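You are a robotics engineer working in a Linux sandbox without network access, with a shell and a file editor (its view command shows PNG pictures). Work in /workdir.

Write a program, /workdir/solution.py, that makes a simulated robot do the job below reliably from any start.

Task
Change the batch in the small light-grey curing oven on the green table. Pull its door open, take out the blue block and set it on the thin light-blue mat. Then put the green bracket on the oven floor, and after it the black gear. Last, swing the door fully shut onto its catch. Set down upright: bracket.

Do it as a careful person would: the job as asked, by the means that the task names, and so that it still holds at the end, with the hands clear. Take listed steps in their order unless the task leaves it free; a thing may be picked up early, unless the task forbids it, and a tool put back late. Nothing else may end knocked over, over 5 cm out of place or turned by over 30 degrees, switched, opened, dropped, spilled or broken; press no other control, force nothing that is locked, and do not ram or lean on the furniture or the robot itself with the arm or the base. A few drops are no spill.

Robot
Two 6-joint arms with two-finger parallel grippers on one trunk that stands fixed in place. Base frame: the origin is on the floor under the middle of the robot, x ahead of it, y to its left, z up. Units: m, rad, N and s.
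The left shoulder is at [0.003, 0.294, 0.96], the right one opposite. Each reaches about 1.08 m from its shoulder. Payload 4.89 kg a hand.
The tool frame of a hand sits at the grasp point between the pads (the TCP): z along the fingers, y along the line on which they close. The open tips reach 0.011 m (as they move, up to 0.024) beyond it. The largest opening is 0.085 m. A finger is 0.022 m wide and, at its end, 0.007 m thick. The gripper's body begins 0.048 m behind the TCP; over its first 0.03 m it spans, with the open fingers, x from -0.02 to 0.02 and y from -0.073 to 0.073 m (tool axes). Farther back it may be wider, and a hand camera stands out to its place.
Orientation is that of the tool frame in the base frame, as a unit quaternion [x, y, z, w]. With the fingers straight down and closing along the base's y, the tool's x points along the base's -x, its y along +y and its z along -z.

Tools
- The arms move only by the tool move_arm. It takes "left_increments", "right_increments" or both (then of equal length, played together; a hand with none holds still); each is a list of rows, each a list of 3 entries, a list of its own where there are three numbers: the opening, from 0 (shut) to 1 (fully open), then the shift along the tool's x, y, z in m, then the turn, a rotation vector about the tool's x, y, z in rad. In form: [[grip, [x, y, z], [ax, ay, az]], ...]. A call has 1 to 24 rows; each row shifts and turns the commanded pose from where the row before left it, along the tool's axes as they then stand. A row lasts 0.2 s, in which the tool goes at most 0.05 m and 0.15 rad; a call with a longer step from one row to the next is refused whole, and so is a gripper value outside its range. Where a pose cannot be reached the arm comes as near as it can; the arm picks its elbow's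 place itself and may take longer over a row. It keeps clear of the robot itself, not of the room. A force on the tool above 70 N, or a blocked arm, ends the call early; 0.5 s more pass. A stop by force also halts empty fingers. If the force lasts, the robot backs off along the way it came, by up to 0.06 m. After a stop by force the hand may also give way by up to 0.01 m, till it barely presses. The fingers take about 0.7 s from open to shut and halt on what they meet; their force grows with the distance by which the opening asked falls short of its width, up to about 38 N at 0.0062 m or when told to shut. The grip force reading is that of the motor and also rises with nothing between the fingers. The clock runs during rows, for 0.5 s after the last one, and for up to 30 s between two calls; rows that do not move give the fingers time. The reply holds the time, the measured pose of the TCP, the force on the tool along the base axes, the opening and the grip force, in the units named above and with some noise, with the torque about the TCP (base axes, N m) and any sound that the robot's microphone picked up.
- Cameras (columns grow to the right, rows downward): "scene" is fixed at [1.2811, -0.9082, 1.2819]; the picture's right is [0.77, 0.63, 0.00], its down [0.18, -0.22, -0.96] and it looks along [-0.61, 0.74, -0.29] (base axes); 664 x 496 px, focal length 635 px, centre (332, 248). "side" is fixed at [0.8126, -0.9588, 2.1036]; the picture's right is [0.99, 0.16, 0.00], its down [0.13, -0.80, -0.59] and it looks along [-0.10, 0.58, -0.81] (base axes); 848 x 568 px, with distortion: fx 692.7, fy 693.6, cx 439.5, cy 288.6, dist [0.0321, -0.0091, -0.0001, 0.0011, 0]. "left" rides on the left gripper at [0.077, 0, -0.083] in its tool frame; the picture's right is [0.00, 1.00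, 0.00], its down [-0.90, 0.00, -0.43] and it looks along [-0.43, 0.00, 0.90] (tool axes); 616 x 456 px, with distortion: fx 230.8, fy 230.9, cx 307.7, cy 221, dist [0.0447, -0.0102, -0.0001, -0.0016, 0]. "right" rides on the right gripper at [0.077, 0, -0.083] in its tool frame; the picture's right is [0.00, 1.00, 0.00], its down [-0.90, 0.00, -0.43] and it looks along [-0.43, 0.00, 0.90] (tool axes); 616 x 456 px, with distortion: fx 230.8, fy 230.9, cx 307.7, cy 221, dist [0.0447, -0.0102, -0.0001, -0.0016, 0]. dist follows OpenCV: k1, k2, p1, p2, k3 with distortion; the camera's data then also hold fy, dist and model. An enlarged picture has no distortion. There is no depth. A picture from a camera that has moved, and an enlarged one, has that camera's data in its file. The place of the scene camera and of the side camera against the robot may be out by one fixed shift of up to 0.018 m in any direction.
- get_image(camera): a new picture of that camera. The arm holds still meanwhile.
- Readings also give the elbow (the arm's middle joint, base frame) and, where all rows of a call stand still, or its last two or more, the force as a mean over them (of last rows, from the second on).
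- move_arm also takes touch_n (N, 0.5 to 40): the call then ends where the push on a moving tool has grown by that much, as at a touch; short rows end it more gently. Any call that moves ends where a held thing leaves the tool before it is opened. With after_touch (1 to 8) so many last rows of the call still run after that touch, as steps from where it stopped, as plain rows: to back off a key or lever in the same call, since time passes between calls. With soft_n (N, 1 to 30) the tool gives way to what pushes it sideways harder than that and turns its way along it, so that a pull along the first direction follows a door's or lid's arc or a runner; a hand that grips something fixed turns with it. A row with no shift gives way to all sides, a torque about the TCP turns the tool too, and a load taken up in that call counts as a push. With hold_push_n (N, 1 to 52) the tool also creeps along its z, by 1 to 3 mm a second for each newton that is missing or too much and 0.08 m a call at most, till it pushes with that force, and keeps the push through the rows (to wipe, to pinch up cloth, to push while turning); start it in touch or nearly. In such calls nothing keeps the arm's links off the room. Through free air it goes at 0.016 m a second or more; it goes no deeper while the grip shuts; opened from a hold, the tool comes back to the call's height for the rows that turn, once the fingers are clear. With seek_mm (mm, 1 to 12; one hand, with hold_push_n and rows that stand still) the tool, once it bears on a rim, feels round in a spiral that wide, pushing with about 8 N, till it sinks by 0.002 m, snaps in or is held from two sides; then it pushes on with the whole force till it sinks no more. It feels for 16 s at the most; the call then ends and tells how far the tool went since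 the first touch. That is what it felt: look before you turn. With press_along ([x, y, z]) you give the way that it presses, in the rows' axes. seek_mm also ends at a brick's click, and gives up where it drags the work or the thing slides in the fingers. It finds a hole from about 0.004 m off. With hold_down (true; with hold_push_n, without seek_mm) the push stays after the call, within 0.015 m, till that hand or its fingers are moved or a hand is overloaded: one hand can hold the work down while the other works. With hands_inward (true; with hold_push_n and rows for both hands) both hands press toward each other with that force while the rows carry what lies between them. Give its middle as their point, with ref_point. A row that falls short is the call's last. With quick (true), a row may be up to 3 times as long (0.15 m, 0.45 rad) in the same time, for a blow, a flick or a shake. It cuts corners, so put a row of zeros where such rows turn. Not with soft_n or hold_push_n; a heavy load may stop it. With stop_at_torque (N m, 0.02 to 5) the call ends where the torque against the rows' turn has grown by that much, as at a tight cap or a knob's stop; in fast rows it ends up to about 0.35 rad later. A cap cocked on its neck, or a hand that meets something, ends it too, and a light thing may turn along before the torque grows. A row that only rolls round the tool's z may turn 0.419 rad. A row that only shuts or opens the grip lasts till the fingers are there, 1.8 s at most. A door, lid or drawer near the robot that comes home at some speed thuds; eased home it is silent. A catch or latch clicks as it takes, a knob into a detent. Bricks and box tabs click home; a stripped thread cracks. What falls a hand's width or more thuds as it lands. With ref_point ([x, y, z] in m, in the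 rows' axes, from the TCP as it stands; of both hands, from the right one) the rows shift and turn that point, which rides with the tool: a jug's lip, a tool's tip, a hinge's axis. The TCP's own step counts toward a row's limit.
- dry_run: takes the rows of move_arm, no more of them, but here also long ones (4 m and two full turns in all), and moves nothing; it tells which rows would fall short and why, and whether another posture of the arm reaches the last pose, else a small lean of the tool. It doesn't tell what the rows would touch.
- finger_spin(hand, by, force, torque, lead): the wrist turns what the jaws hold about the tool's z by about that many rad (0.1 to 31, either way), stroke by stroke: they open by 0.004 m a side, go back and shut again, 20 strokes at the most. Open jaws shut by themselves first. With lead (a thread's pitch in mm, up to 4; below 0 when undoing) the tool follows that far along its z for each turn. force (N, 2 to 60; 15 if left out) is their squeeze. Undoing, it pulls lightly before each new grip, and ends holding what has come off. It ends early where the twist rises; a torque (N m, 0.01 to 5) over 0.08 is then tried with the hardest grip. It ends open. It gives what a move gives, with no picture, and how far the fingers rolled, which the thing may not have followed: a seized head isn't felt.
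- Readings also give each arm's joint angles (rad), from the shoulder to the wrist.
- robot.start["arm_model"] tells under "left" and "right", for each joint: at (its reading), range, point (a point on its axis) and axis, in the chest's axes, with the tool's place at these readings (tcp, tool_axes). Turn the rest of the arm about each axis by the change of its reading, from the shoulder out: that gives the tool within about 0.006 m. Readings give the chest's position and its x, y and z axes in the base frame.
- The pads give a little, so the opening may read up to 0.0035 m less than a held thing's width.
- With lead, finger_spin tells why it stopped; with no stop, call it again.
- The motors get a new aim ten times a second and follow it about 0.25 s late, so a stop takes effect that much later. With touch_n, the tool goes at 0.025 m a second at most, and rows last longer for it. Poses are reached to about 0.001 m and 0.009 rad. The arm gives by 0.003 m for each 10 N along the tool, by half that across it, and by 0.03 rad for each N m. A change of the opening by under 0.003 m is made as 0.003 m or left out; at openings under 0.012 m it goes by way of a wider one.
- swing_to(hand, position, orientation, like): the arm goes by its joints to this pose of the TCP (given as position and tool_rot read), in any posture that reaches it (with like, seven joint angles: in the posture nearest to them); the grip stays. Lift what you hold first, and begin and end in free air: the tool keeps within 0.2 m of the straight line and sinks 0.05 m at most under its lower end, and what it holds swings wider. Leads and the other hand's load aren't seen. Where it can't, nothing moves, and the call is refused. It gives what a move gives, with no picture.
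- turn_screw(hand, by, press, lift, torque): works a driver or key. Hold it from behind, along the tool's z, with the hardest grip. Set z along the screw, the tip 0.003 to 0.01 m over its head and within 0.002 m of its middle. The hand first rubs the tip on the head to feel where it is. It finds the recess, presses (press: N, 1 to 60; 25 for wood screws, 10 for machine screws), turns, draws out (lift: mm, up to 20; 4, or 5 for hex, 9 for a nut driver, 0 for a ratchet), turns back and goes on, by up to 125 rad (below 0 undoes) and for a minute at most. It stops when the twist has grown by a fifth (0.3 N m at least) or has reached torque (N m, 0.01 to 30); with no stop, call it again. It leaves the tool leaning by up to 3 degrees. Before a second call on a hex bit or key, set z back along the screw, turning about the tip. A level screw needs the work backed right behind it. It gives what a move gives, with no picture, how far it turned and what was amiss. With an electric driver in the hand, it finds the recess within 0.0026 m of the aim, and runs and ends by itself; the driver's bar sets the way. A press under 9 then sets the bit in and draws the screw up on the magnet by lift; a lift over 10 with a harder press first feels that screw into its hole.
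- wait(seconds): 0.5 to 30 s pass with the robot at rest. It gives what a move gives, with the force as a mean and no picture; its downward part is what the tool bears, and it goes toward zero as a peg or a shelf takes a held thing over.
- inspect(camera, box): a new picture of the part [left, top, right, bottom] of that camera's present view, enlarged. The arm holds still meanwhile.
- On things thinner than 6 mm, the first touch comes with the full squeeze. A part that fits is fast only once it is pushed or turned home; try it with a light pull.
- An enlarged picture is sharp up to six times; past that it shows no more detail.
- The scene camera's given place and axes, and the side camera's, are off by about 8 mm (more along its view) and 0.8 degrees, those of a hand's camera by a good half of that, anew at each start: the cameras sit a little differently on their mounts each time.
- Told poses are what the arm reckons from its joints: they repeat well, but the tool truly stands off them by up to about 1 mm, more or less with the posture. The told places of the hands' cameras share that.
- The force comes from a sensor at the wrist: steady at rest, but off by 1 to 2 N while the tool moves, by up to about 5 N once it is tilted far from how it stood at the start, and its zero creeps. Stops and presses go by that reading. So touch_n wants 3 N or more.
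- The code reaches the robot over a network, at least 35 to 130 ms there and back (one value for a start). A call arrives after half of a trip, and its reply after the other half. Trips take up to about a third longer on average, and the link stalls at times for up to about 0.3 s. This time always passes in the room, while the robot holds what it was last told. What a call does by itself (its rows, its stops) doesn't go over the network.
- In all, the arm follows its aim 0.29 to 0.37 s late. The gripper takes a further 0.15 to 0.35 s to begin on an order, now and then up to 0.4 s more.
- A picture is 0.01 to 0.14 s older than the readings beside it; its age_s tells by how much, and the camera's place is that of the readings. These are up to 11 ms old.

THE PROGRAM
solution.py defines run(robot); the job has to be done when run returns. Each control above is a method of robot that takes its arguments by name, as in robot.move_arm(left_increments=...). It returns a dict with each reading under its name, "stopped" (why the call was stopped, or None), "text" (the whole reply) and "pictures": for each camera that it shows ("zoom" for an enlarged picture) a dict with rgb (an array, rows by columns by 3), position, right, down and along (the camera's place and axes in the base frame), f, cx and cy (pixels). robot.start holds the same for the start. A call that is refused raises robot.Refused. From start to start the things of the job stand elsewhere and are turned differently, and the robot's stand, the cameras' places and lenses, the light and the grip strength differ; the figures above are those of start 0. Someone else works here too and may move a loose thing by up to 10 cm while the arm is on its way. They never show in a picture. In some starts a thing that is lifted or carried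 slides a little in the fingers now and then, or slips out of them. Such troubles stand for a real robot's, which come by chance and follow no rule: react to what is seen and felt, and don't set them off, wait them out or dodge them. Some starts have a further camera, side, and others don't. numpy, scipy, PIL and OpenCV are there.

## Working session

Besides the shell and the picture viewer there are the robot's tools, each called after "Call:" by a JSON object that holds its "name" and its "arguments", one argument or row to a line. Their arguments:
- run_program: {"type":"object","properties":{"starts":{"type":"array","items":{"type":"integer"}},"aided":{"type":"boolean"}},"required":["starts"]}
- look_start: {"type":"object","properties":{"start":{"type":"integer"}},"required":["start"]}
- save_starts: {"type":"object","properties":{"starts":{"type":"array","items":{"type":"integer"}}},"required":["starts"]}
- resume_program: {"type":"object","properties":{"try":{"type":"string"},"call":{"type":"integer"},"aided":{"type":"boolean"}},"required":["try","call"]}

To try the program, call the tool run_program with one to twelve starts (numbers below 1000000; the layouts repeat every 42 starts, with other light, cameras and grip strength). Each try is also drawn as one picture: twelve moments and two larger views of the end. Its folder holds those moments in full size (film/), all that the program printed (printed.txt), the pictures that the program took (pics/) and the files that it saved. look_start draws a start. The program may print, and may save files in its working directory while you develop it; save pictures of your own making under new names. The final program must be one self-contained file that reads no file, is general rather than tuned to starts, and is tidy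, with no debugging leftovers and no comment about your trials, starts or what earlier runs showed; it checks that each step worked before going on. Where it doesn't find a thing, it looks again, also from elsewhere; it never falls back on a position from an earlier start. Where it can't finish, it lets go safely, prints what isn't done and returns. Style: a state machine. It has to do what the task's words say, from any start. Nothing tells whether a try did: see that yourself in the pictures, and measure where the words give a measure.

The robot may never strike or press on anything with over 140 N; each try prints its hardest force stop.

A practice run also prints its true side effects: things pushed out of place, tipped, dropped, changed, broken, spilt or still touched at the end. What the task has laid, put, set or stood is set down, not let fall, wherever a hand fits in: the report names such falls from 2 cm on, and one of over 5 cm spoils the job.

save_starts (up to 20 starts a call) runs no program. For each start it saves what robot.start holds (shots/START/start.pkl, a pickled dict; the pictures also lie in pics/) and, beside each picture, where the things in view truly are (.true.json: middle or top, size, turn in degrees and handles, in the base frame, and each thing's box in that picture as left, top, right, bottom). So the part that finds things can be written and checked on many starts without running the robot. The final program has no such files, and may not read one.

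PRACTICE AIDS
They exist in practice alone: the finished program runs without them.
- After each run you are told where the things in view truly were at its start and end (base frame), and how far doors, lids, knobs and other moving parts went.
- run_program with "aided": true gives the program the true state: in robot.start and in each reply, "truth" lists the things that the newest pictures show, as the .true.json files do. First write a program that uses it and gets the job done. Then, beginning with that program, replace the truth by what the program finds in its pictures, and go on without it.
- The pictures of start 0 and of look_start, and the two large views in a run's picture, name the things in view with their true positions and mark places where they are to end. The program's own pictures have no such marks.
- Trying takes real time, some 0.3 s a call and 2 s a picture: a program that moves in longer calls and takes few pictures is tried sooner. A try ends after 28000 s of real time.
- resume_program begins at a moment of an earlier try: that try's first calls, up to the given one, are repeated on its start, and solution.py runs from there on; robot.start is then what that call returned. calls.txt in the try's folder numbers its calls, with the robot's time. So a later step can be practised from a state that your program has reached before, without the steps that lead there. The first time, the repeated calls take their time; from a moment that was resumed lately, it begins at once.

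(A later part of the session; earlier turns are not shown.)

```bash
cd /workdir; cat src/h_plans.py
```

```text
# ---------------------------------------------------------------------------
# Choosing how to move
# ---------------------------------------------------------------------------

Way = collections.namedtuple("Way", "score corners")
Move = collections.namedtuple("Move", "score grasp way_in carry way_out")
Swing = collections.namedtuple("Swing", "score holds angles")
Shove = collections.namedtuple("Shove", "score way_in stroke way_out end presses")
HANDLE_OPENING, MOST_TWIST, FAIR_SCORE = 0.05, rad(60), 0.009
LIFT, SAG, DOUBT, TURNS, OPEN_ENOUGH = 0.017, 0.009, 0.004, 24, rad(88)


def score_of(plan):
    return plan.score if plan else -1.0


def first_good(plans):
    """The first plan that keeps well clear, else the best of them, else None."""
    best = None
    for plan in plans:
        best = max(best, plan, key=score_of)
        if score_of(best) > GOOD_GAP - 0.004:
            break
    return best


class Planner:
    """Tries ways of doing each step on the model of the room and picks one that keeps well clear."""

    def __init__(self, room, hand, other):
        self.room, self.hand, self.other, self.arm = room, hand, other, hand.arm
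        self.choosy = 1.0

    @property
    def least(self):
        """The least gap that will do; like the weight of all preferences, it is lowered where nothing else is left."""
        return self.choosy * LEAST_GAP

    def space(self, opening, without=None, extra=()):
        return Space(self.arm, self.room.obstacles(without) + [Balls(*self.other.balls(0.03)), *extra], opening)

    def route(self, goal, margin=0.03):
        """A way through joint space from the present aim to a posture."""
        start = self.arm.inverse(self.hand.aim)[0][0]
        start += 2 * np.pi * np.round((self.hand.joints() - start) / (2 * np.pi))
        space = self.space(self.hand.opening)
        for gap in (margin, 0.5 * margin):
            way = space.route(start, goal, gap)
            if way is not None:
                return way
        raise Trouble("there is no free way for the arm")

    def parking(self):
        """A posture of this arm, near the present one, that leaves the oven and the table to the other arm."""
        ends = apply(self.room.oven, [(-0.2, -0.25, 1.2), (0.0, 0.0, 1.2), (0.4, 0.0, 1.2), (0.8, -0.2, 1.2)])
        lanes = np.vstack([np.linspace(self.other.arm.base + 0.3 * UP, end, 8) for end in ends])
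        busy = [Balls(lanes, np.zeros(len(lanes)))]
        q = np.array([(turn, lean, bend, lean + bend, np.pi / 2, 0.0)
                      for turn in np.arange(-0.9, 0.7, 0.15) for lean, bend in ((-0.3, 1.4), (-0.55, 1.55))])
        apart = Space(self.arm, busy, MAX_OPENING)
        links = self.arm.balls(q, apart.tool)[1:]
        room_left = np.min([gap_to(busy, middles, radii, 1) for middles, radii in links], 0)
        score = np.minimum(room_left, 0.3) - 0.03 * np.abs(q - self.hand.joints())[:, :3].sum(1)
        return q[np.argmax(score - (self.space(MAX_OPENING).gaps(q) < 0.04))]

    def viewpoint(self, eye, target, gap):
        """A posture with the hand's camera near `eye` and turned to `target` (both in the oven's frame), or None."""
        tilt = Rotation.from_rotvec((0, rad(8), 0)).as_matrix()
        for spread in (0.05, 0.11):
            poses, costs = [], []
            for shift in spread * np.array(list(itertools.product((0, -1, 1, -2, 2), (0, -1, 1, 2), (0, 0.8)))):
                at = eye + shift
                if shielded(at, target + 0.01 * UP, self.room.door):
                    continue
                x, y, z = target - at
                for spin in np.radians(np.arange(0, 360, 30)):
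                    R = tool_axes(math.atan2(y, x), math.atan2(-z, math.hypot(x, y)), spin) @ tilt
                    poses.append(self.room.oven @ pose(R, at - R @ HAND_CAMERA))
                    costs.append(6 * np.linalg.norm(shift) - 0.5 * abs(R[0, 1]))
            q, _ = self.arm.inverse(np.array(poses))
            gaps = self.space(self.hand.opening).rate(np.array(poses))
            if (gaps >= gap).any():
                costs = np.array(costs) + 0.12 * np.abs(q - self.hand.joints()).sum(1) - 10 * np.minimum(gaps, gap + 0.02)
                return q[np.argmin(np.where(gaps >= gap, costs, np.inf))]
        return None

    def swing(self, start, ends, hooked):
        """How to hold the handle while the door goes from one angle to the first of `ends` that suits.

        A hooked hand starts aslant, with one finger behind the handle.
        """
        room, best = self.room, None
        standing = room.fixtures() + [thing.obstacle() for thing in room.things if thing.T is not None] + [Balls(*self.other.balls(0.03))]
        styles = np.radians(list(itertools.product(range(-50, 51, 10), range(-60, 61, 10), (55, 45, 35, 22), (180, 0))))
        costs = 0.008 * np.abs(np.abs(styles[:, 0]) - hooked * rad(50)) + 0.002 * np.abs(styles[:, 1] - styles[:, 0])
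        costs += 0.004 * (styles[:, 2] > rad(50))

        def hold(style, angle):
            heading = np.pi / 2 + style[0] + (style[1] - style[0]) * angle / rad(100)
            return backed(door_pose(room.oven, angle) @ pose(tool_axes(heading, *style[2:]), HANDLE), 0.008)

        for end in ends:
            scores, last = np.full(len(styles), GOOD_GAP + 0.01), None
            for angle, back in [(start, 0.07), *((a, 0.0) for a in np.linspace(start, end, 8)), (end, 0.07)]:
                poses = np.array([backed(hold(style, angle), back) for style in styles])
                door = Boxes(door_pose(room.oven, angle), door_boxes(False), True)
                q, _ = self.arm.inverse(poses)
                scores = np.minimum(scores, Space(self.arm, standing + [door], HANDLE_OPENING).rate(poses))
                if last is not None:
                    scores[np.abs(q - last).max(1) > 1.2] = -1
                last = q
            k = int(np.argmax(scores - costs))
            if best is None or scores[k] > best.score + 0.004:
                slow = np.radians(np.arange(0.5, 5, 0.5))
                angles = np.concatenate([[min(start, end)], min(start, end) + slow[slow < abs(end - start)],
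                                         np.arange(min(start, end) + rad(5), max(start, end) - rad(1), rad(4)), [max(start, end)]])
                angles = angles if end > start else angles[::-1]
                best = Swing(scores[k], np.array([hold(styles[k], angle) for angle in angles]), angles)
            if best.score >= GOOD_GAP:
                break
        if best.score < self.least:
            raise Trouble("the arm can't follow the door's handle")
        return best

    def mouths(self, poses):
        """For each pose in the oven, the poses in front of it that straight ways out, more or less aslant, lead to."""
        depths = self.room.local(poses)[:, 1, 3] + 0.055
        ways = np.array([(drift, -1, 0) for drift in (0, 0.15, -0.15, 0.3, -0.3, 0.45, -0.45)]) @ self.room.oven[:3, :3].T
        return shifted(np.repeat(poses[:, None], len(ways), 1), depths[:, None, None] * ways)

    def way_off(self, T, space, first=0):
        """The clearest way from a tool pose at a thing out into free air, rated from its `first` pose on."""
        ways = [[T, backed(T, 0.1)], [T, backed(T, 0.03), shifted(backed(T, 0.03), 0.07 * UP)], [T, shifted(T, 0.09 * UP)]]
        if self.room.in_oven(T):
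            behind = -T[:3, 2] * (1, 1, 0) / math.hypot(*T[:2, 2])
            clear = np.array([shifted(T, rise * (UP + behind)) for rise in (0.012, 0.03)])
            ends = shifted(self.mouths(clear), -0.015 * self.room.oven[:3, 1])
            ways = [[T, backed(T, 0.2)]] + [[T, clear[j], ends[j, k]] for k in range(ends.shape[1]) for j in (0, 1)]
        best = Way(-2.0, None)
        for way in ways:
            best = max(best, Way(space.rate_way(through(way)[first:]), way), key=score_of)
            if best.score > GOOD_GAP + 0.005:
                break
        return best

    def retreat(self, thing):
        """The corners of a way from wherever the hand has stopped out into free air, sparing the thing if it can."""
        T, opening = self.hand.aim, self.hand.opening
        if self.space(opening).rate(T[None])[0] > GOOD_GAP and not self.room.in_oven(T):
            return []
        beside = [thing.obstacle(None, True)] if thing and thing.T is not None else []
        ways = (self.way_off(T, self.space(opening, thing, extra), 1) for extra in (beside, []))
        return max(ways, key=lambda way: min(way.score, 0.002)).corners[1:]

    def exits(self, thing, holding, hold, T, lift):
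        """The two clearest ways for a held thing from just above a resting pose into the open."""
        lifted = shifted(T, lift * UP)
        if self.room.in_oven(T):
            ways = [[lifted, mouth] for mouth in self.mouths(lifted[None])[0]]
        elif self.load_gaps(thing, lifted[None])[0] > GOOD_GAP - 0.004:
            ways = [[lifted]]
        else:
            aside = np.array([shifted(lifted, rot_z(angle) @ (0.03, 0, 0)) for angle in np.arange(12) * np.pi / 6])
            ways = [[lifted], [lifted, aside[np.argmax(self.load_gaps(thing, aside))]]]
        ways = [Way(min(self.carry_gap(thing, holding, hold, way), GOOD_GAP + 0.005), way) for way in ways]
        return [way for way in sorted(ways, key=score_of, reverse=True)[:2] if way.score >= self.least]

    def crossings(self, thing, holding, hold, first, last):
        """Corners for a held thing between two poses in the open: straight and low ones first, then detours."""
        for rise in (0, 0.04, 0.08, 0.13):
            level = min(first[2, 3], last[2, 3]) + rise
            yield [shifted(T, (level - T[2, 3]) * UP) for T in (first, last) if abs(level - T[2, 3]) > 1e-4]
        straight = between(first, last)
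        steps = np.random.default_rng(0).uniform((-0.14, -0.14, 0, -1), (0.14, 0.14, 0.09, 1), (100, 4))
        vias = np.array([shifted(straight[len(straight) // 2] @ pose(rot_z(step[3])), step[:3]) for step in steps])
        gaps = np.minimum(holding.rate(vias @ hold), self.load_gaps(thing, vias))
        for k in np.argsort(0.05 * np.linalg.norm(steps * (1, 1, 2, 0.1), axis=1) - np.minimum(gaps, 0.035))[:5]:
            yield [shifted(first, max(vias[k, 2, 3] - first[2, 3], 0.001) * UP), vias[k]]

    def carry_gap(self, thing, holding, hold, corners):
        """The least gap of the arm and of the thing that it holds along a way for that thing."""
        gap = holding.rate_way(through(corners, 0.03, 0.2) @ hold)
        return gap if gap < self.least else min(gap, self.load_gap_along(thing, through(corners, 0.02, 0.2)))

    def load_gaps(self, thing, poses):
        """How clear the thing is at each of the poses, even if it has sagged in the fingers."""
        points = thing.skin @ poses[:, :3, :3].transpose(0, 2, 1) + poses[:, None, :3, 3]
        obstacles = self.room.obstacles(thing)
        return np.minimum(gap_to(obstacles, points, 0.0, len(thing.skin)),
                          gap_to([obstacle for obstacle in obstacles if not obstacle.touchable], points - SAG * UP, 0.0, 1))

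    def load_gap_along(self, thing, poses):
        """The least gap of the thing on its way; at first it only has to get no nearer to its neighbours."""
        gaps = self.load_gaps(thing, poses)
        leaving = (np.linalg.norm(poses[:, :2, 3] - poses[0, :2, 3], axis=1) < 0.025) & (gaps > gaps[0] - 0.001)
        return np.where(leaving, np.maximum(gaps, 0.013), gaps).min()

    def move(self, thing, start, goals, goal_costs, enough=GOOD_GAP - 0.004):
        """The best way to take the thing at `start` and set it down at one of the goals, or None."""
        goal_costs = self.choosy * goal_costs
        goal_scores = np.minimum(self.load_gaps(thing, shifted(goals, 0.01 * UP)), GOOD_GAP) - goal_costs
        goals, goal_costs, goal_scores = (a[goal_scores > self.least] for a in (goals, goal_costs, goal_scores))
        if not len(goals):
            return None
        choice = thing.grasps if self.room.stands(start) and self.choosy == 1 else thing.grasps + thing.pinches
        ups = np.unique(goals[:, 2, :3].round(3), axis=0)
        choice = [grasp for grasp in choice if (ups @ grasp.hold[:3, 2]).min() < -0.2]
        picks = np.array([start @ pose(rot_z(grasp.skew)) @ grasp.hold for grasp in choice])
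        scores = np.zeros(len(picks))
        for opening in {grasp.opening for grasp in choice}:
            these = [grasp.opening == opening for grasp in choice]
            scores[these] = self.space(opening, thing, [thing.obstacle(start, True)]).rate(picks[these])
        costs = self.choosy * np.array([grasp.cost for grasp in choice])
        best, bar = None, 0.0
        for k in np.argsort(costs - np.minimum(scores, GOOD_GAP + 0.1 * (scores - GOOD_GAP))):
            if scores[k] < self.least or min(scores[k], GOOD_GAP) - costs[k] <= bar:
                continue
            move = self.move_by(thing, choice[k]._replace(cost=costs[k]), start, goals, goal_scores, goal_costs, bar)
            if move:
                best, bar = move, move.score
                if bar >= enough:
                    break
        return best

    def move_by(self, thing, grasp, start, goals, goal_scores, goal_costs, bar):
        """The best move with this grasp, if it scores above `bar`."""
        bar += grasp.cost
        hold, holding = grasp.hold, self.space(grasp.width, thing)
        around = self.space(grasp.opening, thing, [thing.obstacle(start, True, self.choosy * DOUBT)])
        start = start @ pose(rot_z(grasp.skew))
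        pick, places = start @ hold, goals @ hold
        q, usable = self.arm.inverse(places)
        turn = np.abs(q - self.arm.inverse(pick)[0])[:, [0, 4, 5]]
        usable &= (turn[:, 2] < 3.0) & (goal_scores > bar) & (places[:, 2, 2] < -0.2)
        if self.room.in_oven(goals[0]):
            usable &= places[:, :3, 2] @ self.room.oven[:3, 1] > 0.5 * np.hypot(places[:, 0, 2], places[:, 1, 2])
        usable = np.flatnonzero(usable)
        way_in = self.way_off(pick, around)
        firsts = self.exits(thing, holding, hold, start, SAG if self.room.in_oven(start) else LIFT)
        if not len(usable) or not firsts or way_in.score < max(bar, self.least):
            return None
        free = self.space(grasp.opening, thing)
        gaps = free.gaps(q[usable])
        if self.room.in_oven(goals[0]):
            hopeful = np.argsort(goal_costs[usable] - np.minimum(gaps, GOOD_GAP + 0.01))[:60]
            usable, mouths = usable[hopeful], self.mouths(shifted(places[usable[hopeful]], LIFT * UP))
            gaps = np.minimum(gaps[hopeful], free.rate(mouths.reshape(-1, 4, 4)).reshape(len(usable), -1).max(1))
        scores = np.minimum(np.minimum(gaps, GOOD_GAP) - goal_costs[usable], goal_scores[usable])
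        order = np.argsort(0.0004 * turn[usable].sum(1) - scores - 0.03 * np.minimum(gaps, 0.04))
        best = None
        for j in [j for j in order if gaps[j] >= self.least][:8]:
            goal, cost = goals[usable[j]], goal_costs[usable[j]]
            if min(scores[j], way_in.score - cost, firsts[0].score - cost) <= bar:
                continue
            way_out = self.way_off(goal @ hold, self.space(grasp.opening, thing, [thing.obstacle(goal, True)]))
            for first, last in itertools.product(firsts, self.exits(thing, holding, hold, goal, LIFT)):
                limit = min(way_in.score, way_out.score, first.score, last.score, scores[j] + cost)
                for middle in self.crossings(thing, holding, hold, first.corners[-1], last.corners[-1]):
                    if limit < self.least or limit - cost <= bar:
                        break
                    corners = first.corners + middle + last.corners[::-1]
                    gap = min(limit, self.carry_gap(thing, holding, hold, corners))
                    if gap >= self.least and gap - cost > bar:
                        best = Move(gap - cost - grasp.cost, grasp, way_in.corners[::-1], [start, *corners, goal], way_out.corners)
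                        bar = gap - cost + 0.001
        return best

    def spots(self, xs, ys, z):
        """Resting poses on a grid of the oven's frame, turned every way."""
        return self.room.oven @ np.array([flat_pose(x, y, z, yaw) for x in xs for y in ys for yaw in np.arange(TURNS) * 2 * np.pi / TURNS])

    def mat_goals(self):
        """Where the block lies wholly on the mat, the nearer its middle the better."""
        room = self.room
        x, y, _ = room.local(room.mat)[:3, 3]
        goals = self.spots(x + np.arange(-4, 5) * 0.025, y + np.arange(-2, 5) * 0.025, MAT_Z)
        places = goals[:, :3, 3]
        fits = (room.mat_margin(places) > 0.074) & (np.abs(room.local(goals)[:, 1, 3] + 0.16) < 0.085)
        return goals[fits], 0.03 * np.linalg.norm(places[fits] - room.mat[:3, 3], axis=1)

    def oven_goals(self, thing):
        """Where a thing stands well inside the oven; the bracket leaves a front corner to the gear."""
        room = self.room
        goals = self.spots(np.arange(0.082, 0.24, 0.025), np.arange(0.075, 0.21, 0.02), FLOOR_Z)
        local = room.local(goals)
        outline = (thing.skin @ local[:, :3, :3].transpose(0, 2, 1) + local[:, None, :3, 3])[..., :2]
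        inside = np.minimum(outline - (0.04, 0.044), (0.275, 0.28) - outline).min((1, 2))
        costs = np.maximum(0.01 - inside, 0) * 0.15 + np.maximum(local[:, 1, 3] - 0.12, 0) * 0.04
        if thing is room.bracket:
            lanes = np.array([(0.115, 0.0), (0.157, 0.0), (0.2, 0.0)])
            beside = outline[:, :, None] - lanes
            beside[..., 1] = np.maximum(beside[..., 1] - 0.075, 0) * 1.4
            costs += np.maximum(0.08 - np.linalg.norm(beside, axis=-1).min(1).max(1), 0) * 0.6
        return goals[inside >= 0], costs[inside >= 0]

    def table_goals(self, thing):
        """Free places on the table or the mat; while the door is still to be opened, out of its way."""
        room = self.room
        goals = self.spots(np.arange(0.1, 0.66, 0.04), np.arange(-0.25, -0.1, 0.04), TABLE_Z)
        margin = room.mat_margin(goals[:, :3, 3])
        goals[margin > 0, 2, 3] = MAT_Z
        swept = np.repeat([room.door < OPEN_ENOUGH and room.door_gap(thing, T) < 0.035 for T in goals[::TURNS]], TURNS)
        goals = goals[(np.abs(margin) > 0.055) & ~swept]
        crowded = np.maximum(0.05 - self.load_gaps(thing, shifted(goals, 0.03 * UP)), 0)
        return goals, 0.1 * crowded + 0.01 * np.abs(room.local(goals)[:, 0, 3] - 0.35) + 0.002 * (goals[:, 2, 3] > TABLE_Z)

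    def shove(self, stations, touch, poise):
        """The best way for the shut fingertips to take the block along the stations, or None.

        The fingertips act at `touch` and come and go by `poise`, both in the block's frame.
        """
        block, heading = self.room.block, yaw_of(self.room.oven)
        styles = np.radians(list(itertools.product(range(50, 141, 5), (21, 24, 28, 33, 39, 46), (0, 180))))
        holds = np.array([tip_pose(rot_z(heading + turn) @ (-0.008 * math.sin(pitch), 0, 0), heading + turn, pitch, roll)
                          for turn, pitch, roll in styles])
        gaps = np.full(len(styles), GOOD_GAP + 0.01)
        checked = stations[np.linspace(0, len(stations) - 1, 4).round().astype(int)]
        spaces = [self.space(0.0, block, [block.obstacle(T, True)]) for T in checked]
        for T, space in zip(checked, spaces):
            alive = gaps >= self.least
            gaps[alive] = np.minimum(gaps[alive], space.rate(shifted(holds[alive], apply(T, poise))))
        best = None
        for j in np.argsort(0.002 * np.abs(styles[:, 1] - rad(33)) - gaps)[:5]:
            if gaps[j] < self.least or best and best.score >= min(gaps[j], GOOD_GAP):
                continue
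            way_in, way_out = (self.way_off(shifted(holds[j], apply(checked[k], poise)), spaces[k]) for k in (0, -1))
            score = min(gaps[j], way_in.score, way_out.score, GOOD_GAP)
            if score >= self.least and (best is None or score > best.score):
                stroke = [shifted(holds[j], apply(T, touch)) for T in stations]
                best = Shove(score, way_in.corners[::-1], stroke, way_out.corners, stations[-1], touch[2] > 0.02)
        return best

    def drag(self, start, goal):
        """Draws the block along the oven's floor with the fingertips pressed on its top."""
        stations = through([start, goal], 0.008)
        if len(stations) < 4 or self.load_gaps(self.room.block, shifted(stations[-1:], 0.01 * UP))[0] < 0.012:
            return None
        near = np.sign((self.arm.base - start[:3, 3]) @ start[:3, :3])
        return first_good(self.shove(stations, (x * near[0], y * near[1], 0.025), (x * near[0], y * near[1], 0.033))
                          for x, y in ((0.012, 0), (0.028, 0.008), (0.028, -0.008), (0, 0.01), (-0.02, 0.006), (0.035, 0.015)))

    def twist(self, start, turn):
        """Turns the block by pushing a long side near one end; it pivots about a point beyond the other end."""

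        def by(end):
            pivot, side = pose(None, (-0.08 * end, 0, 0)), -end * np.sign(turn)
            stations = np.array([start @ pivot @ pose(rot_z(angle)) @ np.linalg.inv(pivot)
                                 for angle in np.linspace(0, turn, 2 + int(abs(turn) / 0.05))])
            walls = self.load_gaps(self.room.block, shifted(stations, 0.01 * UP))
            if walls.min() < min(0.012, walls[0]) or self.room.local(stations)[:, 1, 3].min() < 0.055:
                return None
            return self.shove(stations, (0.033 * end, 0.034 * side, 0.005), (0.033 * end, 0.048 * side, 0.005))

        return first_good(by(end) for end in (1, -1))

    def handiness(self, thing, poses):
        """For each pose of the thing, the gap left by the best grasp that suits the oven; best if it points into it."""
        plain = [grasp for grasp in thing.grasps if grasp.cost < 0.002 and grasp.hold[2, 2] > -0.8]
        picks = poses[:, None] @ np.array([grasp.hold for grasp in plain])
        inward = picks[..., :3, 2] @ self.room.oven[:3, 1]
        tried = inward > (0.4 if self.room.in_oven(poses[0]) else -0.4)
        gaps = np.full(inward.shape, -1.0)
        gaps[tried] = self.space(plain[0].opening, thing).rate(picks[tried])
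        return (np.minimum(gaps, GOOD_GAP + 0.01) - 0.012 * np.maximum(0.4 - inward, 0)).max(1)

    def staging(self, thing, taker):
        """A move to a place on the table from which the taker's arm can well put the thing into the oven, or None."""
        goals, costs = self.table_goals(thing)
        handy = np.repeat(taker.handiness(thing, goals[::TURNS]), TURNS) if thing.is_round else taker.handiness(thing, goals)
        other = (np.linalg.norm(goals[:, :2, 3] - thing.T[:2, 3], axis=1) > 0.03) & (handy > 0)
        costs = costs + 0.4 * np.maximum(GOOD_GAP + 0.005 - handy, 0)
        return self.move(thing, thing.T, goals[other], costs[other] - costs[other].min(initial=1.0), GOOD_GAP - 0.007)

    def righting(self, thing):
        """A move that sets a fallen thing upright or else lays it on a side with its top toward the arm; or None."""
        is_block, sides = thing is self.room.block, thing.sides()
        goals, costs = self.mat_goals() if is_block else self.table_goals(thing)
        upright = self.move(thing, thing.T, goals, costs, FAIR_SCORE) if is_block else self.staging(thing, self)
        if upright or not len(goals):
            return upright
        best = np.argsort(costs, kind="stable")[:12 * TURNS:2]
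        goals, costs = (goals[best, None] @ sides).reshape(-1, 4, 4), np.repeat(costs[best], len(sides))
        toward = self.arm.base - goals[:, :3, 3]
        costs += 0.008 * (1 - (goals[:, :3, 2] * toward).sum(1) / np.linalg.norm(toward, axis=1))
        turned = goals[:, :3, 2] @ thing.T[:3, 2] < 0.9
        return self.move(thing, thing.T, goals[turned], costs[turned] - costs.min(), FAIR_SCORE + 0.003)

    def freeing(self):
        """A short drag that takes the block on the table away from what keeps the fingers off it, or None."""
        room, start = self.room, self.room.block.T
        ways = [rot_z(yaw_of(room.oven) + rad(angle))[:, 0] for angle in (-90, -60, -120, -30, -150, 0, 180)]
        there = np.array([shifted(start, far * way) for far in (0.03, 0.05, 0.07) for way in ways])
        free = self.load_gaps(room.block, shifted(there, 0.01 * UP)) > 0.012
        return first_good(self.drag(start, T) for T in there[free] if self.move(room.block, T, *self.mat_goals(), FAIR_SCORE))

    def arrangement(self):
        """The next shove toward a pose from which the block can be taken out, or None."""
        room, start = self.room, self.room.block.T
        yaw = yaw_of(room.local(start))

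        def places(yaw):
            return room.oven @ np.array([flat_pose(x, y, FLOOR_Z, yaw) for x in np.arange(0.1, 0.23, 0.03) for y in (0.07, 0.1, 0.135)])

        there = places(yaw)
        far = np.linalg.norm(there[:, :3, 3] - start[:3, 3], axis=1)
        handy = self.handiness(room.block, there)
        drag = first_good(self.drag(start, there[k]) for k in np.argsort(0.01 * far - handy)[:4]
                          if handy[k] > 0.016 and score_of(self.move(room.block, there[k], *self.mat_goals())) > FAIR_SCORE + 0.002)
        if drag:
            return drag
        yaws = np.radians(np.arange(45, 146, 10))
        turns = wrap(2 * (yaws - yaw)) / 2
        choice = ndimage.uniform_filter1d([np.sort(self.handiness(room.block, places(aim)))[-3:].mean() for aim in yaws], 3)
        turn = np.clip(turns[np.argmax(choice - 0.004 * np.abs(turns) - (np.abs(turns) < rad(8)))], -MOST_TWIST, MOST_TWIST)
        for part in (1.0, 0.6, 0.35):
            twist = self.twist(start, part * turn)
            if score_of(twist) > 0.012:
                return twist
            scores = np.array([score_of(self.twist(T, part * turn)) for T in there])
            drag = first_good(self.drag(start, there[k]) for k in np.argsort(0.01 * far - scores)[:6]
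                              if scores[k] > max(score_of(twist) + 0.003, 0))
            if drag or twist:
                return drag or twist
        return first_good(self.drag(start, there[k]) for k in np.argsort(-handy)[:6] if far[k] > 0.06)

    def next_step(self, thing, may_prepare):
        """The move that takes the thing where it belongs or, where that is tight, a step that makes it easier."""
        room, step = self.room, None
        goals = self.mat_goals() if thing is room.block else self.oven_goals(thing)
        for self.choosy in (1.0, 0.5, 0.15):
            if not room.stands(thing.T):
                step, may_prepare = self.righting(thing), False
            elif room.door > OPEN_ENOUGH:
                step = self.move(thing, thing.T, *goals)
            if score_of(step) < FAIR_SCORE and may_prepare and thing is not room.block:
                aside = self.staging(thing, self)
                if not step or aside and min(aside.score, score_of(self.move(thing, aside.carry[-1], *goals))) > step.score + 0.002:
                    step = aside
            elif score_of(step) < FAIR_SCORE and may_prepare and room.in_oven(thing.T):
                step = self.arrangement() or step
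            elif not step and may_prepare:
                step = self.freeing()
            if step:
                break
        self.choosy = 1.0
        return step
```

```bash
cd /workdir; cat src/i_job.py
```

```text
# ---------------------------------------------------------------------------
# The job as a state machine: each state does one step, checks it and returns the next state
# ---------------------------------------------------------------------------

# Places of the hand's camera and what it is turned to, in the oven's frame.
SURVEY_VIEWS = [((0.12, -0.30, 1.30), (0.27, -0.02, 1.02)), ((0.20, -0.20, 1.36), (0.18, -0.17, 0.9)),
                ((0.45, -0.38, 1.28), (0.42, -0.05, 0.95)), ((0.72, -0.22, 1.28), (0.45, -0.05, 0.95)),
                ((0.52, -0.06, 1.26), (0.54, 0.0, 0.9))]
INSIDE_VIEWS = [((0.16, -0.22, 1.14), (0.16, 0.17, 0.94)), ((0.22, -0.08, 1.10), (0.16, 0.17, 0.94))]
SIDE_VIEWS = [((0.09, -0.10, 1.08), (0.22, 0.2, 0.94)), ((0.27, -0.10, 1.08), (0.1, 0.2, 0.94))]
ROUND_ABOUT = [(0.0, -0.10, 0.23), (0.15, -0.10, 0.16), (0.03, -0.21, 0.14), (-0.11, -0.13, 0.17)]
DOOR_VIEWS = [((0.24, -0.30, 1.33), (0.08, -0.10, 1.05)), ((0.36, -0.20, 1.30), (0.10, -0.10, 1.05))]
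BACK_OF_FLOOR = list(itertools.product(np.linspace(0.07, 0.25, 5), np.linspace(0.19, 0.31, 4), [FLOOR_Z]))
WIDE_OPEN = np.radians([103, 98, 93])
ENOUGH_EDGES, GUARD_N = 100, 10.0
FAINT, CLEAR = 0.3, {False: 0.62, True: 0.5}
MOST_TROUBLES, MOST_ROUNDS, MOST_SHOVES, MOST_STAGINGS, MOST_SHUTTINGS = 12, 80, 12, 6, 3


class Job:
    """What has been done so far, and the states."""

    def __init__(self, robot):
        self.robot = robot
        self.hand, self.other = self.hands = [Hand(robot, side) for side in ("left", "right")]
        self.room = self.planner = self.main = self.thing = self.step = None
        self.mounts, self.trail, self.doubted = {}, [], []
        self.surveyed = self.holding = self.at_handle = self.door_unsure = self.reviewed = False
        self.latched = True
        self.unsure, self.strayed, self.dropped = set(), set(), set()
        self.count = collections.Counter()
        self.overview = [self.view(picture, camera) for camera, picture in robot.start["pictures"].items()]

    # --- Looking ---

    def view(self, picture, camera):
        view = View(picture, camera)
        view.T = nudged(view.told, self.mounts.get(camera, np.zeros(6)))
        view.in_front = [hand.balls(0.003) for hand in self.hands]
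        view.door = self.room.door if self.room else 0.0
        return view

    def picture(self, hand, spot=None):
        """A view from the hand's camera. If the points `spot` lie in the dark, it is enlarged there, which exposes it anew."""
        hand.rest()
        reply = self.robot.get_image(camera=hand.side)
        view = self.view(reply["pictures"][hand.side], hand.side)
        box = None if spot is None else dark_part(view, spot)
        if box:
            debug_view(view, reply, self, "dim")  # DBG
            view = self.view(self.robot.inspect(camera=hand.side, box=box)["pictures"]["zoom"], hand.side)
        debug_view(view, reply, self)  # DBG
        return view

    def look(self, places, gap, spot=None):
        """Views from those of the places that the arm can get to."""
        views = []
        for eye, target in places:
            posture = self.planner.viewpoint(np.array(eye), np.array(target), gap)
            if posture is not None:
                self.hand.travel(self.planner.route(posture, max(gap, 0.03)))
                debug_tag("round" if len(places) == 4 and gap < 0.03 else "inside" if gap == 0.02 else "door" if places is DOOR_VIEWS else "close" if gap < 0.03 else "search" if self.surveyed else "survey")  # DBG
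                views.append(self.picture(self.hand, spot))
        return views

    def spot_of(self, thing):
        """The points at which a picture has to be bright enough to show the thing's colour; the black gear needs none."""
        return None if thing is self.room.gear else thing.core()

    def note(self, thing, T):
        thing.T = T
        self.unsure.discard(thing)
        self.strayed.discard(thing)
        return True

    def recognise(self, thing, views, in_oven, near=None):
        """Notes where the thing stands if the views show it; faintly will do at the very place where it is expected."""
        found = find_thing(self.room, views, thing, in_oven, near) if views else None
        found = debug_found(self, thing, found, in_oven)  # DBG
        if found is None:
            return False
        T, match = found
        expected = near is not None and thing not in self.strayed and pose_gap(T, near)[0] < 0.015
        return match > (FAINT if expected else CLEAR[in_oven]) and self.note(thing, T)

    def look_closely(self, thing):
        """Looks for the thing standing round its last place, and anew at what lies about it."""
        room = self.room
        if room.in_oven(thing.T):
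            return self.recognise(thing, self.look(INSIDE_VIEWS, 0.02, self.spot_of(thing)), True, thing.T)
        at = room.local(thing.T)[:3, 3]
        views = self.look([(at + offset, at) for offset in ((0.0, -0.05, 0.27), (0.09, -0.13, 0.24))], 0.025)
        if views and thing is room.block:
            room.mat = find_mat(room, views)
        if not self.recognise(thing, views, False, thing.T):
            return False
        if self.surveyed and thing is not room.block:
            room.clutter = Clutter(room.oven, np.minimum(room.clutter.heights, clutter_heights(room, views)))
        return True

    def examine(self, thing):
        """Looks for the thing from several sides of its last place, however it may lie there."""
        room = self.room
        at = apply(room.local(thing.T), thing.middle)
        deep = room.in_oven(thing.T) and at[1] > 0.08
        turn = rot_z((0.0, 0.5, -0.4)[self.count["examinations"] % 3])
        self.count["examinations"] += 1
        places = INSIDE_VIEWS + SIDE_VIEWS if deep else [(at + turn @ offset, at) for offset in ROUND_ABOUT]
        views = self.look(places, 0.022, self.spot_of(thing))
        found = find_lying(room, views, thing, thing.T) if views else None
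        debug_lying(self, thing, found)  # DBG
        return found is not None and found[1] > CLEAR[deep] and self.note(thing, found[0])

    def look_at(self, thing):
        if thing in self.strayed or not self.room.stands(thing.T):
            return self.examine(thing)
        return self.look_closely(thing) or self.examine(thing)

    def seek(self, thing):
        """Looks for the thing at its last place, then in the oven and over the whole table. Tells whether it is found."""
        room, last = self.room, thing.T
        if last is not None and self.look_at(thing):
            return True
        searches = [(INSIDE_VIEWS, 0.02, None), (INSIDE_VIEWS[1:] + SIDE_VIEWS, 0.02, apply(room.oven, BACK_OF_FLOOR))]
        for places, gap, spot in searches * int(room.door > OPEN_ENOUGH) + [(SURVEY_VIEWS[1:], 0.04, None)]:
            views, in_oven = self.look(places, gap, spot), places[0] in INSIDE_VIEWS
            found = find_thing(room, views, thing, in_oven) if views else None
            found = debug_found(self, thing, found, in_oven)  # DBG
            if found and found[1] > FAINT:
                thing.T = found[0]
                if self.look_at(thing) if found[1] > CLEAR[in_oven] else self.examine(thing):
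                    return True
        thing.T = last
        self.unsure.add(thing)
        return False

    def still_there(self):
        """Whether the hand's camera shows the thing where it is expected; less strictly if it was doubted there in vain."""
        thing = self.thing
        in_vain = sum(pose_gap(T, thing.T)[0] < 0.012 for T in self.doubted)
        if in_vain > 1:
            return True
        debug_tag("check")  # DBG
        offset, match = seen_offset(self.room, self.picture(self.hand, self.spot_of(thing)), thing)
        debug_note("still there", thing.name, round(offset, 4), match and round(match, 2))  # DBG
        if match is None or (offset < 0.014 and match > 0.1 if in_vain else offset < 0.008 and match > 0.3):
            return True
        self.doubted.append(thing.T)
        return False

    # --- Small steps ---

    def work_with(self, hand):
        self.hand, self.other = hand, self.hands[hand is self.hands[0]]
        self.planner = Planner(self.room, self.hand, self.other)

    def go_to(self, T, opening):
        """Takes the hand through free air to a pose, where it opens as asked."""
        self.hand.grip(min(self.hand.opening, opening))
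        self.hand.travel(self.planner.route(self.hand.arm.inverse(T)[0][0]))
        self.hand.grip(opening)

    def reach(self, way_in, opening):
        """Brings the hand to the thing, looking on the way. If the thing has moved, it goes back and returns False."""
        self.go_to(way_in[0], opening)
        self.unsure.add(self.thing)
        poses = through(way_in, 0.02)
        near = max(1, int(np.argmax(np.linalg.norm(poses[:, :3, 3] - poses[-1, :3, 3], axis=1) < 0.06)))
        for first, end in ((1, 1), (1, near), (near, len(poses))):
            self.hand.follow(poses[first:end], touch_n=GUARD_N)
            if not self.still_there():
                self.hand.follow(poses[:end - 1][::-1])
                return False
        return True

    def holds(self, width, skew=0.0):
        """Whether the fingers have stopped on something of this width; taken askew, it may stay askew between them."""
        return -0.0045 < self.hand.width() - width < 0.003 + 0.05 * abs(skew)

    def holds_thing(self):
        return self.holds(self.step.grasp.width, self.step.grasp.skew)

    def swing_door(self, ends):
        """Takes the handle and leads the door round its hinge."""
        hand, room = self.hand, self.room
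        swing = self.planner.swing(room.door, ends, room.door == 0 and self.count["pulls"] > 2)
        self.go_to(backed(swing.holds[0], 0.07), HANDLE_OPENING)
        self.at_handle = self.door_unsure = True
        hand.heard_click = False
        hand.line(swing.holds[0], touch_n=GUARD_N)
        hand.grip(0.0)
        stages = np.digitize(swing.angles, np.radians([2.7, 7, 45]))
        for part in np.split(np.arange(len(stages)), np.union1d([1], np.flatnonzero(np.diff(stages)) + 1)):
            hand.follow(swing.holds[part])
            if not self.holds(2 * HANDLE_RADIUS):
                raise Trouble("the fingers don't hold the door's handle")
            room.door = swing.angles[part[-1]]

    def is_placed(self, thing):
        room = self.room
        if thing.T is None or thing in self.strayed | self.dropped:
            return False
        outline = apply(thing.T, thing.skin)
        if thing is room.block:
            return not room.in_oven(thing.T) and room.mat_margin(outline).min() > 0.01
        inside = apply(np.linalg.inv(room.oven), outline)[:, 1].min() > DOOR_HI[1] + 0.012
        return inside and room.in_oven(thing.T) and room.stands(thing.T)

    # --- States: getting to know the room ---

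    def find_oven(self):
        oven, _, edges = best_oven(self.overview, oven_guesses(self.overview))
        debug_oven(self.robot, oven, f"first {edges:.0f}")  # DBG
        if edges < ENOUGH_EDGES:
            self.count["glances"] += 1
            return self.glance if self.count["glances"] <= 3 else self.give_up
        self.room = Room(oven)
        stand = apply(oven, (0.16, -0.65, 0.96))
        self.main = min(self.hands, key=lambda hand: np.linalg.norm(hand.arm.base - stand))
        self.work_with(self.main)
        for hand in self.hands:
            hand.arm.spare(self.room.table_top(), hand.joints()[0])
        return self.park

    def glance(self):
        """Each hand rises a little and tips its camera for a further view."""
        tip = ((0, -0.3, 0), (0, 0, 0.7), (0, 0, -1.4))[self.count["glances"] - 1]
        for hand in self.hands:
            hand.line(nudged(shifted(hand.aim, 0.04 * UP), (0, 0, 0, *tip)), touch_n=GUARD_N)
            self.overview.append(self.picture(hand))
        return self.find_oven

    def park(self):
        planner = Planner(self.room, self.other, self.hand)
        self.other.travel(planner.route(planner.parking(), 0.05))
        return self.choose if self.surveyed else self.survey

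    def survey(self):
        room, seen = self.room, {}
        for _ in range(2):
            missing = [place for place in SURVEY_VIEWS if not seen.get(place)]
            seen.update({place: self.look([place], 0.045) for place in missing})
            views = sum(seen.values(), [])
            if not views:
                raise Trouble("the arm can't get to look at the table")
            if missing:
                oven, mounts, edges = best_oven(views, [room.oven])
                debug_oven(self.robot, oven, f"survey {len(views)} {edges:.0f}")  # DBG
                if edges < ENOUGH_EDGES:
                    self.overview += views
                    self.room = None
                    raise Trouble("the oven isn't where it seemed to be")
                room.oven, self.mounts = oven, mounts
                room.tone = table_tone(room, views)
                room.mat = find_mat(room, views)
                self.hand.arm.spare(room.table_top(), self.hand.joints()[0])
        if room.mat is None:
            raise Trouble("the mat isn't to be seen")
        room.mat_tone = mat_tone(room, views)
        for thing in (room.bracket, room.gear):
            self.recognise(thing, views, False)
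            if not self.seek(thing):
                raise Trouble(f"the {thing.name} isn't to be seen")
        room.clutter = Clutter(room.oven, clutter_heights(room, views))
        self.unsure.add(room.block)
        self.surveyed = True
        return self.choose

    # --- States: the job ---

    def choose(self):
        """Picks the first step that is still to be done."""
        room = self.room
        self.count["rounds"] += 1
        if self.count["rounds"] > MOST_ROUNDS or self.count["troubles"] > MOST_TROUBLES:
            return self.give_up
        if self.door_unsure:
            return self.check_door
        waiting = [thing for thing in room.things if not self.is_placed(thing)]
        if not waiting:
            if room.door == 0 and self.latched:
                return self.withdraw
            return self.shut_door if self.reviewed else self.review
        self.reviewed = False
        if room.door < OPEN_ENOUGH:
            waiting = [thing for thing in (room.bracket, room.gear)
                       if thing in self.strayed or room.door_gap(thing, thing.T) < 0.012]
            if not waiting:
                return self.open_door
        self.thing = waiting[0]
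        return self.locate if self.thing in self.unsure else self.plan

    def open_door(self):
        self.count["pulls"] += 1
        self.swing_door(WIDE_OPEN)
        return self.leave_handle

    def leave_handle(self):
        self.at_handle = False
        self.latched |= self.hand.heard_click
        self.hand.grip(HANDLE_OPENING)
        self.hand.line(backed(self.hand.aim, 0.07))
        return self.check_door

    def check_door(self):
        self.hand.grip(0.0)
        views = self.look(DOOR_VIEWS, 0.04)
        if not views:
            raise Trouble("the door isn't to be seen")
        angle = door_angle(self.room, views)
        debug_door(self, angle)  # DBG
        if abs(angle - self.room.door) > rad(3):
            self.room.door = angle if angle > rad(1.6) else 0.0
        self.latched &= self.room.door == 0
        self.door_unsure = False
        return self.choose

    def locate(self):
        self.hand.grip(0.0)
        if not self.seek(self.thing) and not self.is_placed(self.thing):
            raise Trouble(f"the {self.thing.name} isn't to be seen")
        return self.choose if self.hand is self.main else self.change_hands

    def plan(self):
        room, thing = self.room, self.thing
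        most = MOST_SHOVES if thing is room.block else MOST_STAGINGS
        self.step = self.planner.next_step(thing, self.count[thing] < most)
        if self.step is None and not room.in_oven(thing.T) and self.count[thing] < most:
            self.count[thing] += 1
            return self.change_hands
        if self.step is None:
            self.unsure.add(thing)
            raise Trouble(f"there is no way to move the {thing.name}")
        debug_plan(self)  # DBG
        if isinstance(self.step, Shove):
            return self.shove
        self.count[thing] += thing is not room.block and not room.in_oven(self.step.carry[-1])
        return self.approach

    def change_hands(self):
        """The arms trade roles: the second one fetches what the main one can't take, then gives way again."""
        self.work_with(self.other)
        self.park()
        return self.choose if self.hand is self.main else self.fetch

    def fetch(self):
        if self.thing is self.room.block:
            self.step = self.planner.next_step(self.thing, False)
        else:
            self.step = self.planner.staging(self.thing, Planner(self.room, self.other, self.hand))
        if self.step is None:
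            self.unsure.add(self.thing)
            raise Trouble(f"neither arm can take the {self.thing.name}")
        debug_plan(self)  # DBG
        return self.approach

    def shove(self):
        """Draws or turns the block on the oven's floor toward a pose in which it can be grasped."""
        hand, shove = self.hand, self.step
        if not self.reach(shove.way_in, 0.0):
            return self.locate
        self.count[self.thing] += 1
        if shove.presses:
            if not hand.lower(0.016, 4.0):
                raise Trouble("the fingertips didn't meet the block")
            sunk = hand.aim[2, 3] - shove.stroke[0][2, 3]
            hand.follow(shifted(shove.stroke[1:], sunk * UP), hold_push_n=6.0, press_along=(-hand.aim[2, :3]).tolist())
        else:
            hand.line(*shove.stroke, step=0.005, touch_n=2 * GUARD_N)
        self.thing.T = shove.end
        hand.line(*shove.way_out)
        return self.locate

    def approach(self):
        return self.grasp if self.reach(self.step.way_in, self.step.grasp.opening) else self.locate

    def grasp(self):
        self.strayed.add(self.thing)
        self.hand.grip(0.0)
        if not self.holds_thing():
            raise Trouble(f"the fingers didn't get hold of the {self.thing.name}")
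        self.holding = True
        return self.carry

    def carry(self):
        hand, move = self.hand, self.step
        for before, T in zip(move.carry, move.carry[1:-1]):
            self.trail.append(hand.aim)
            debug_drop(self, before, T)  # DBG
            if before is move.carry[0]:
                hand.line(T @ move.grasp.hold, step=0.004)
            elif self.room.in_oven(before) or self.room.in_oven(T):
                hand.line(T @ move.grasp.hold, step=0.02, touch_n=1.5 * GUARD_N)
            else:
                hand.line(T @ move.grasp.hold, step=0.02)
            if not self.holds_thing():
                raise Trouble(f"the {self.thing.name} has slipped from the fingers")
            debug_carried(self)  # DBG
        self.trail = []
        return self.set_down

    def set_down(self):
        hand, move, thing = self.hand, self.step, self.thing
        if not hand.lower(hand.aim[2, 3] - move.way_out[0][2, 3] + 0.009, 4.0):
            raise Trouble(f"the {thing.name} met nothing to stand on")
        debug_note("set down dz", round(hand.aim[2, 3] - move.way_out[0][2, 3], 4))  # DBG
        hand.grip(move.grasp.opening)
        self.holding, thing.T = False, move.carry[-1]
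        self.strayed.discard(thing)
        self.dropped.discard(thing)
        hand.line(*move.way_out[1:], touch_n=GUARD_N)
        return self.locate

    def review(self):
        """Makes sure, before the door is shut, that all three things are where they belong."""
        room = self.room
        self.hand.grip(0.0)
        if room.door > OPEN_ENOUGH:
            views = self.look(INSIDE_VIEWS, 0.02)
            for thing in (room.bracket, room.gear):
                if not self.recognise(thing, views, True, thing.T):
                    self.seek(thing)
        self.seek(room.block)
        self.reviewed = True
        return self.choose

    def shut_door(self):
        hand = self.hand
        self.count["shuttings"] += 1
        if self.count["shuttings"] > MOST_SHUTTINGS:
            return self.give_up
        self.swing_door([0.0])
        home = shifted(hand.aim, 0.012 * self.room.oven[:3, 1])
        hand.feel(between(hand.aim, home, 0.001), touch_n=12.0 if hand.heard_click else 40.0)
        debug_note("click", hand.heard_click)  # DBG
        return self.leave_handle

    def withdraw(self):
        """Takes the hand well away and makes sure that the door has left the block on the mat."""
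        block = self.room.block
        self.recognise(block, self.look(SURVEY_VIEWS[1:2], 0.04), False, block.T)
        if not self.is_placed(block):
            return self.choose
        print("Done: the block is on the mat, the bracket and the gear are in the oven, and its door is shut.")

    # --- States: when a step has failed ---

    def after(self, trouble):
        """The next step toward an empty hand in free air."""
        print(f"Trouble: {str(trouble)[:120]}")
        debug_note("TROUBLE", trouble)  # DBG
        self.count["troubles"] += 1
        if self.at_handle:
            return self.leave_handle
        if self.holding:
            return self.put_back if self.trail else self.let_go
        return self.draw_back if self.count["troubles"] <= MOST_TROUBLES + 2 else self.give_up

    def put_back(self):
        """Takes the held thing back along the way that it came."""
        trail, self.trail = self.trail, []
        if self.holds_thing():
            self.hand.line(*trail[:0:-1], step=0.02, touch_n=2 * GUARD_N)
        return self.let_go

    def let_go(self):
        """Lowers the thing till it stands, if it is still in the fingers."""
        held = self.hand.aim @ np.linalg.inv(self.step.grasp.hold)
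        self.holding, self.thing.T = False, self.room.under(held)
        if self.hand.width() > 0.003:
            self.hand.lower(self.hand.aim[2, 3] - TABLE_Z, 4.0)
        elif held[2, 3] - self.thing.T[2, 3] > 0.025:
            self.dropped.add(self.thing)
        return self.draw_back

    def draw_back(self):
        hand = self.hand
        if hand.opening == 0 and hand.width() > 0.002:
            hand.grip(min(hand.width() + 0.025, MAX_OPENING))
        if self.surveyed:
            hand.line(*self.planner.retreat(self.thing), touch_n=2 * GUARD_N)
        if self.count["troubles"] > MOST_TROUBLES:
            return self.give_up
        if not self.surveyed:
            return self.park if self.room else self.find_oven
        return self.choose if hand is self.main else self.change_hands

    def give_up(self):
        room = self.room
        if not self.surveyed:
            print("Not done: nothing was moved, as the oven, the mat, the bracket and the gear weren't all found.")
            return
        undone = [f"the {thing.name} isn't {'on the mat' if thing is room.block else 'in the oven'}"
                  for thing in room.things if not self.is_placed(thing)]
        undone += ["the door isn't known to be shut on its catch"] * (self.door_unsure or not self.latched)
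        print("Not done: " + "; ".join(undone or ["the hand isn't clear of the door"]) + ".")


def run(robot):
    job = Job(robot)
    state = job.find_oven
    while state:
        debug_state(job, state)  # DBG
        try:
            state = state()
        except (Trouble, robot.Refused) as trouble:
            state = job.after(trouble)
```

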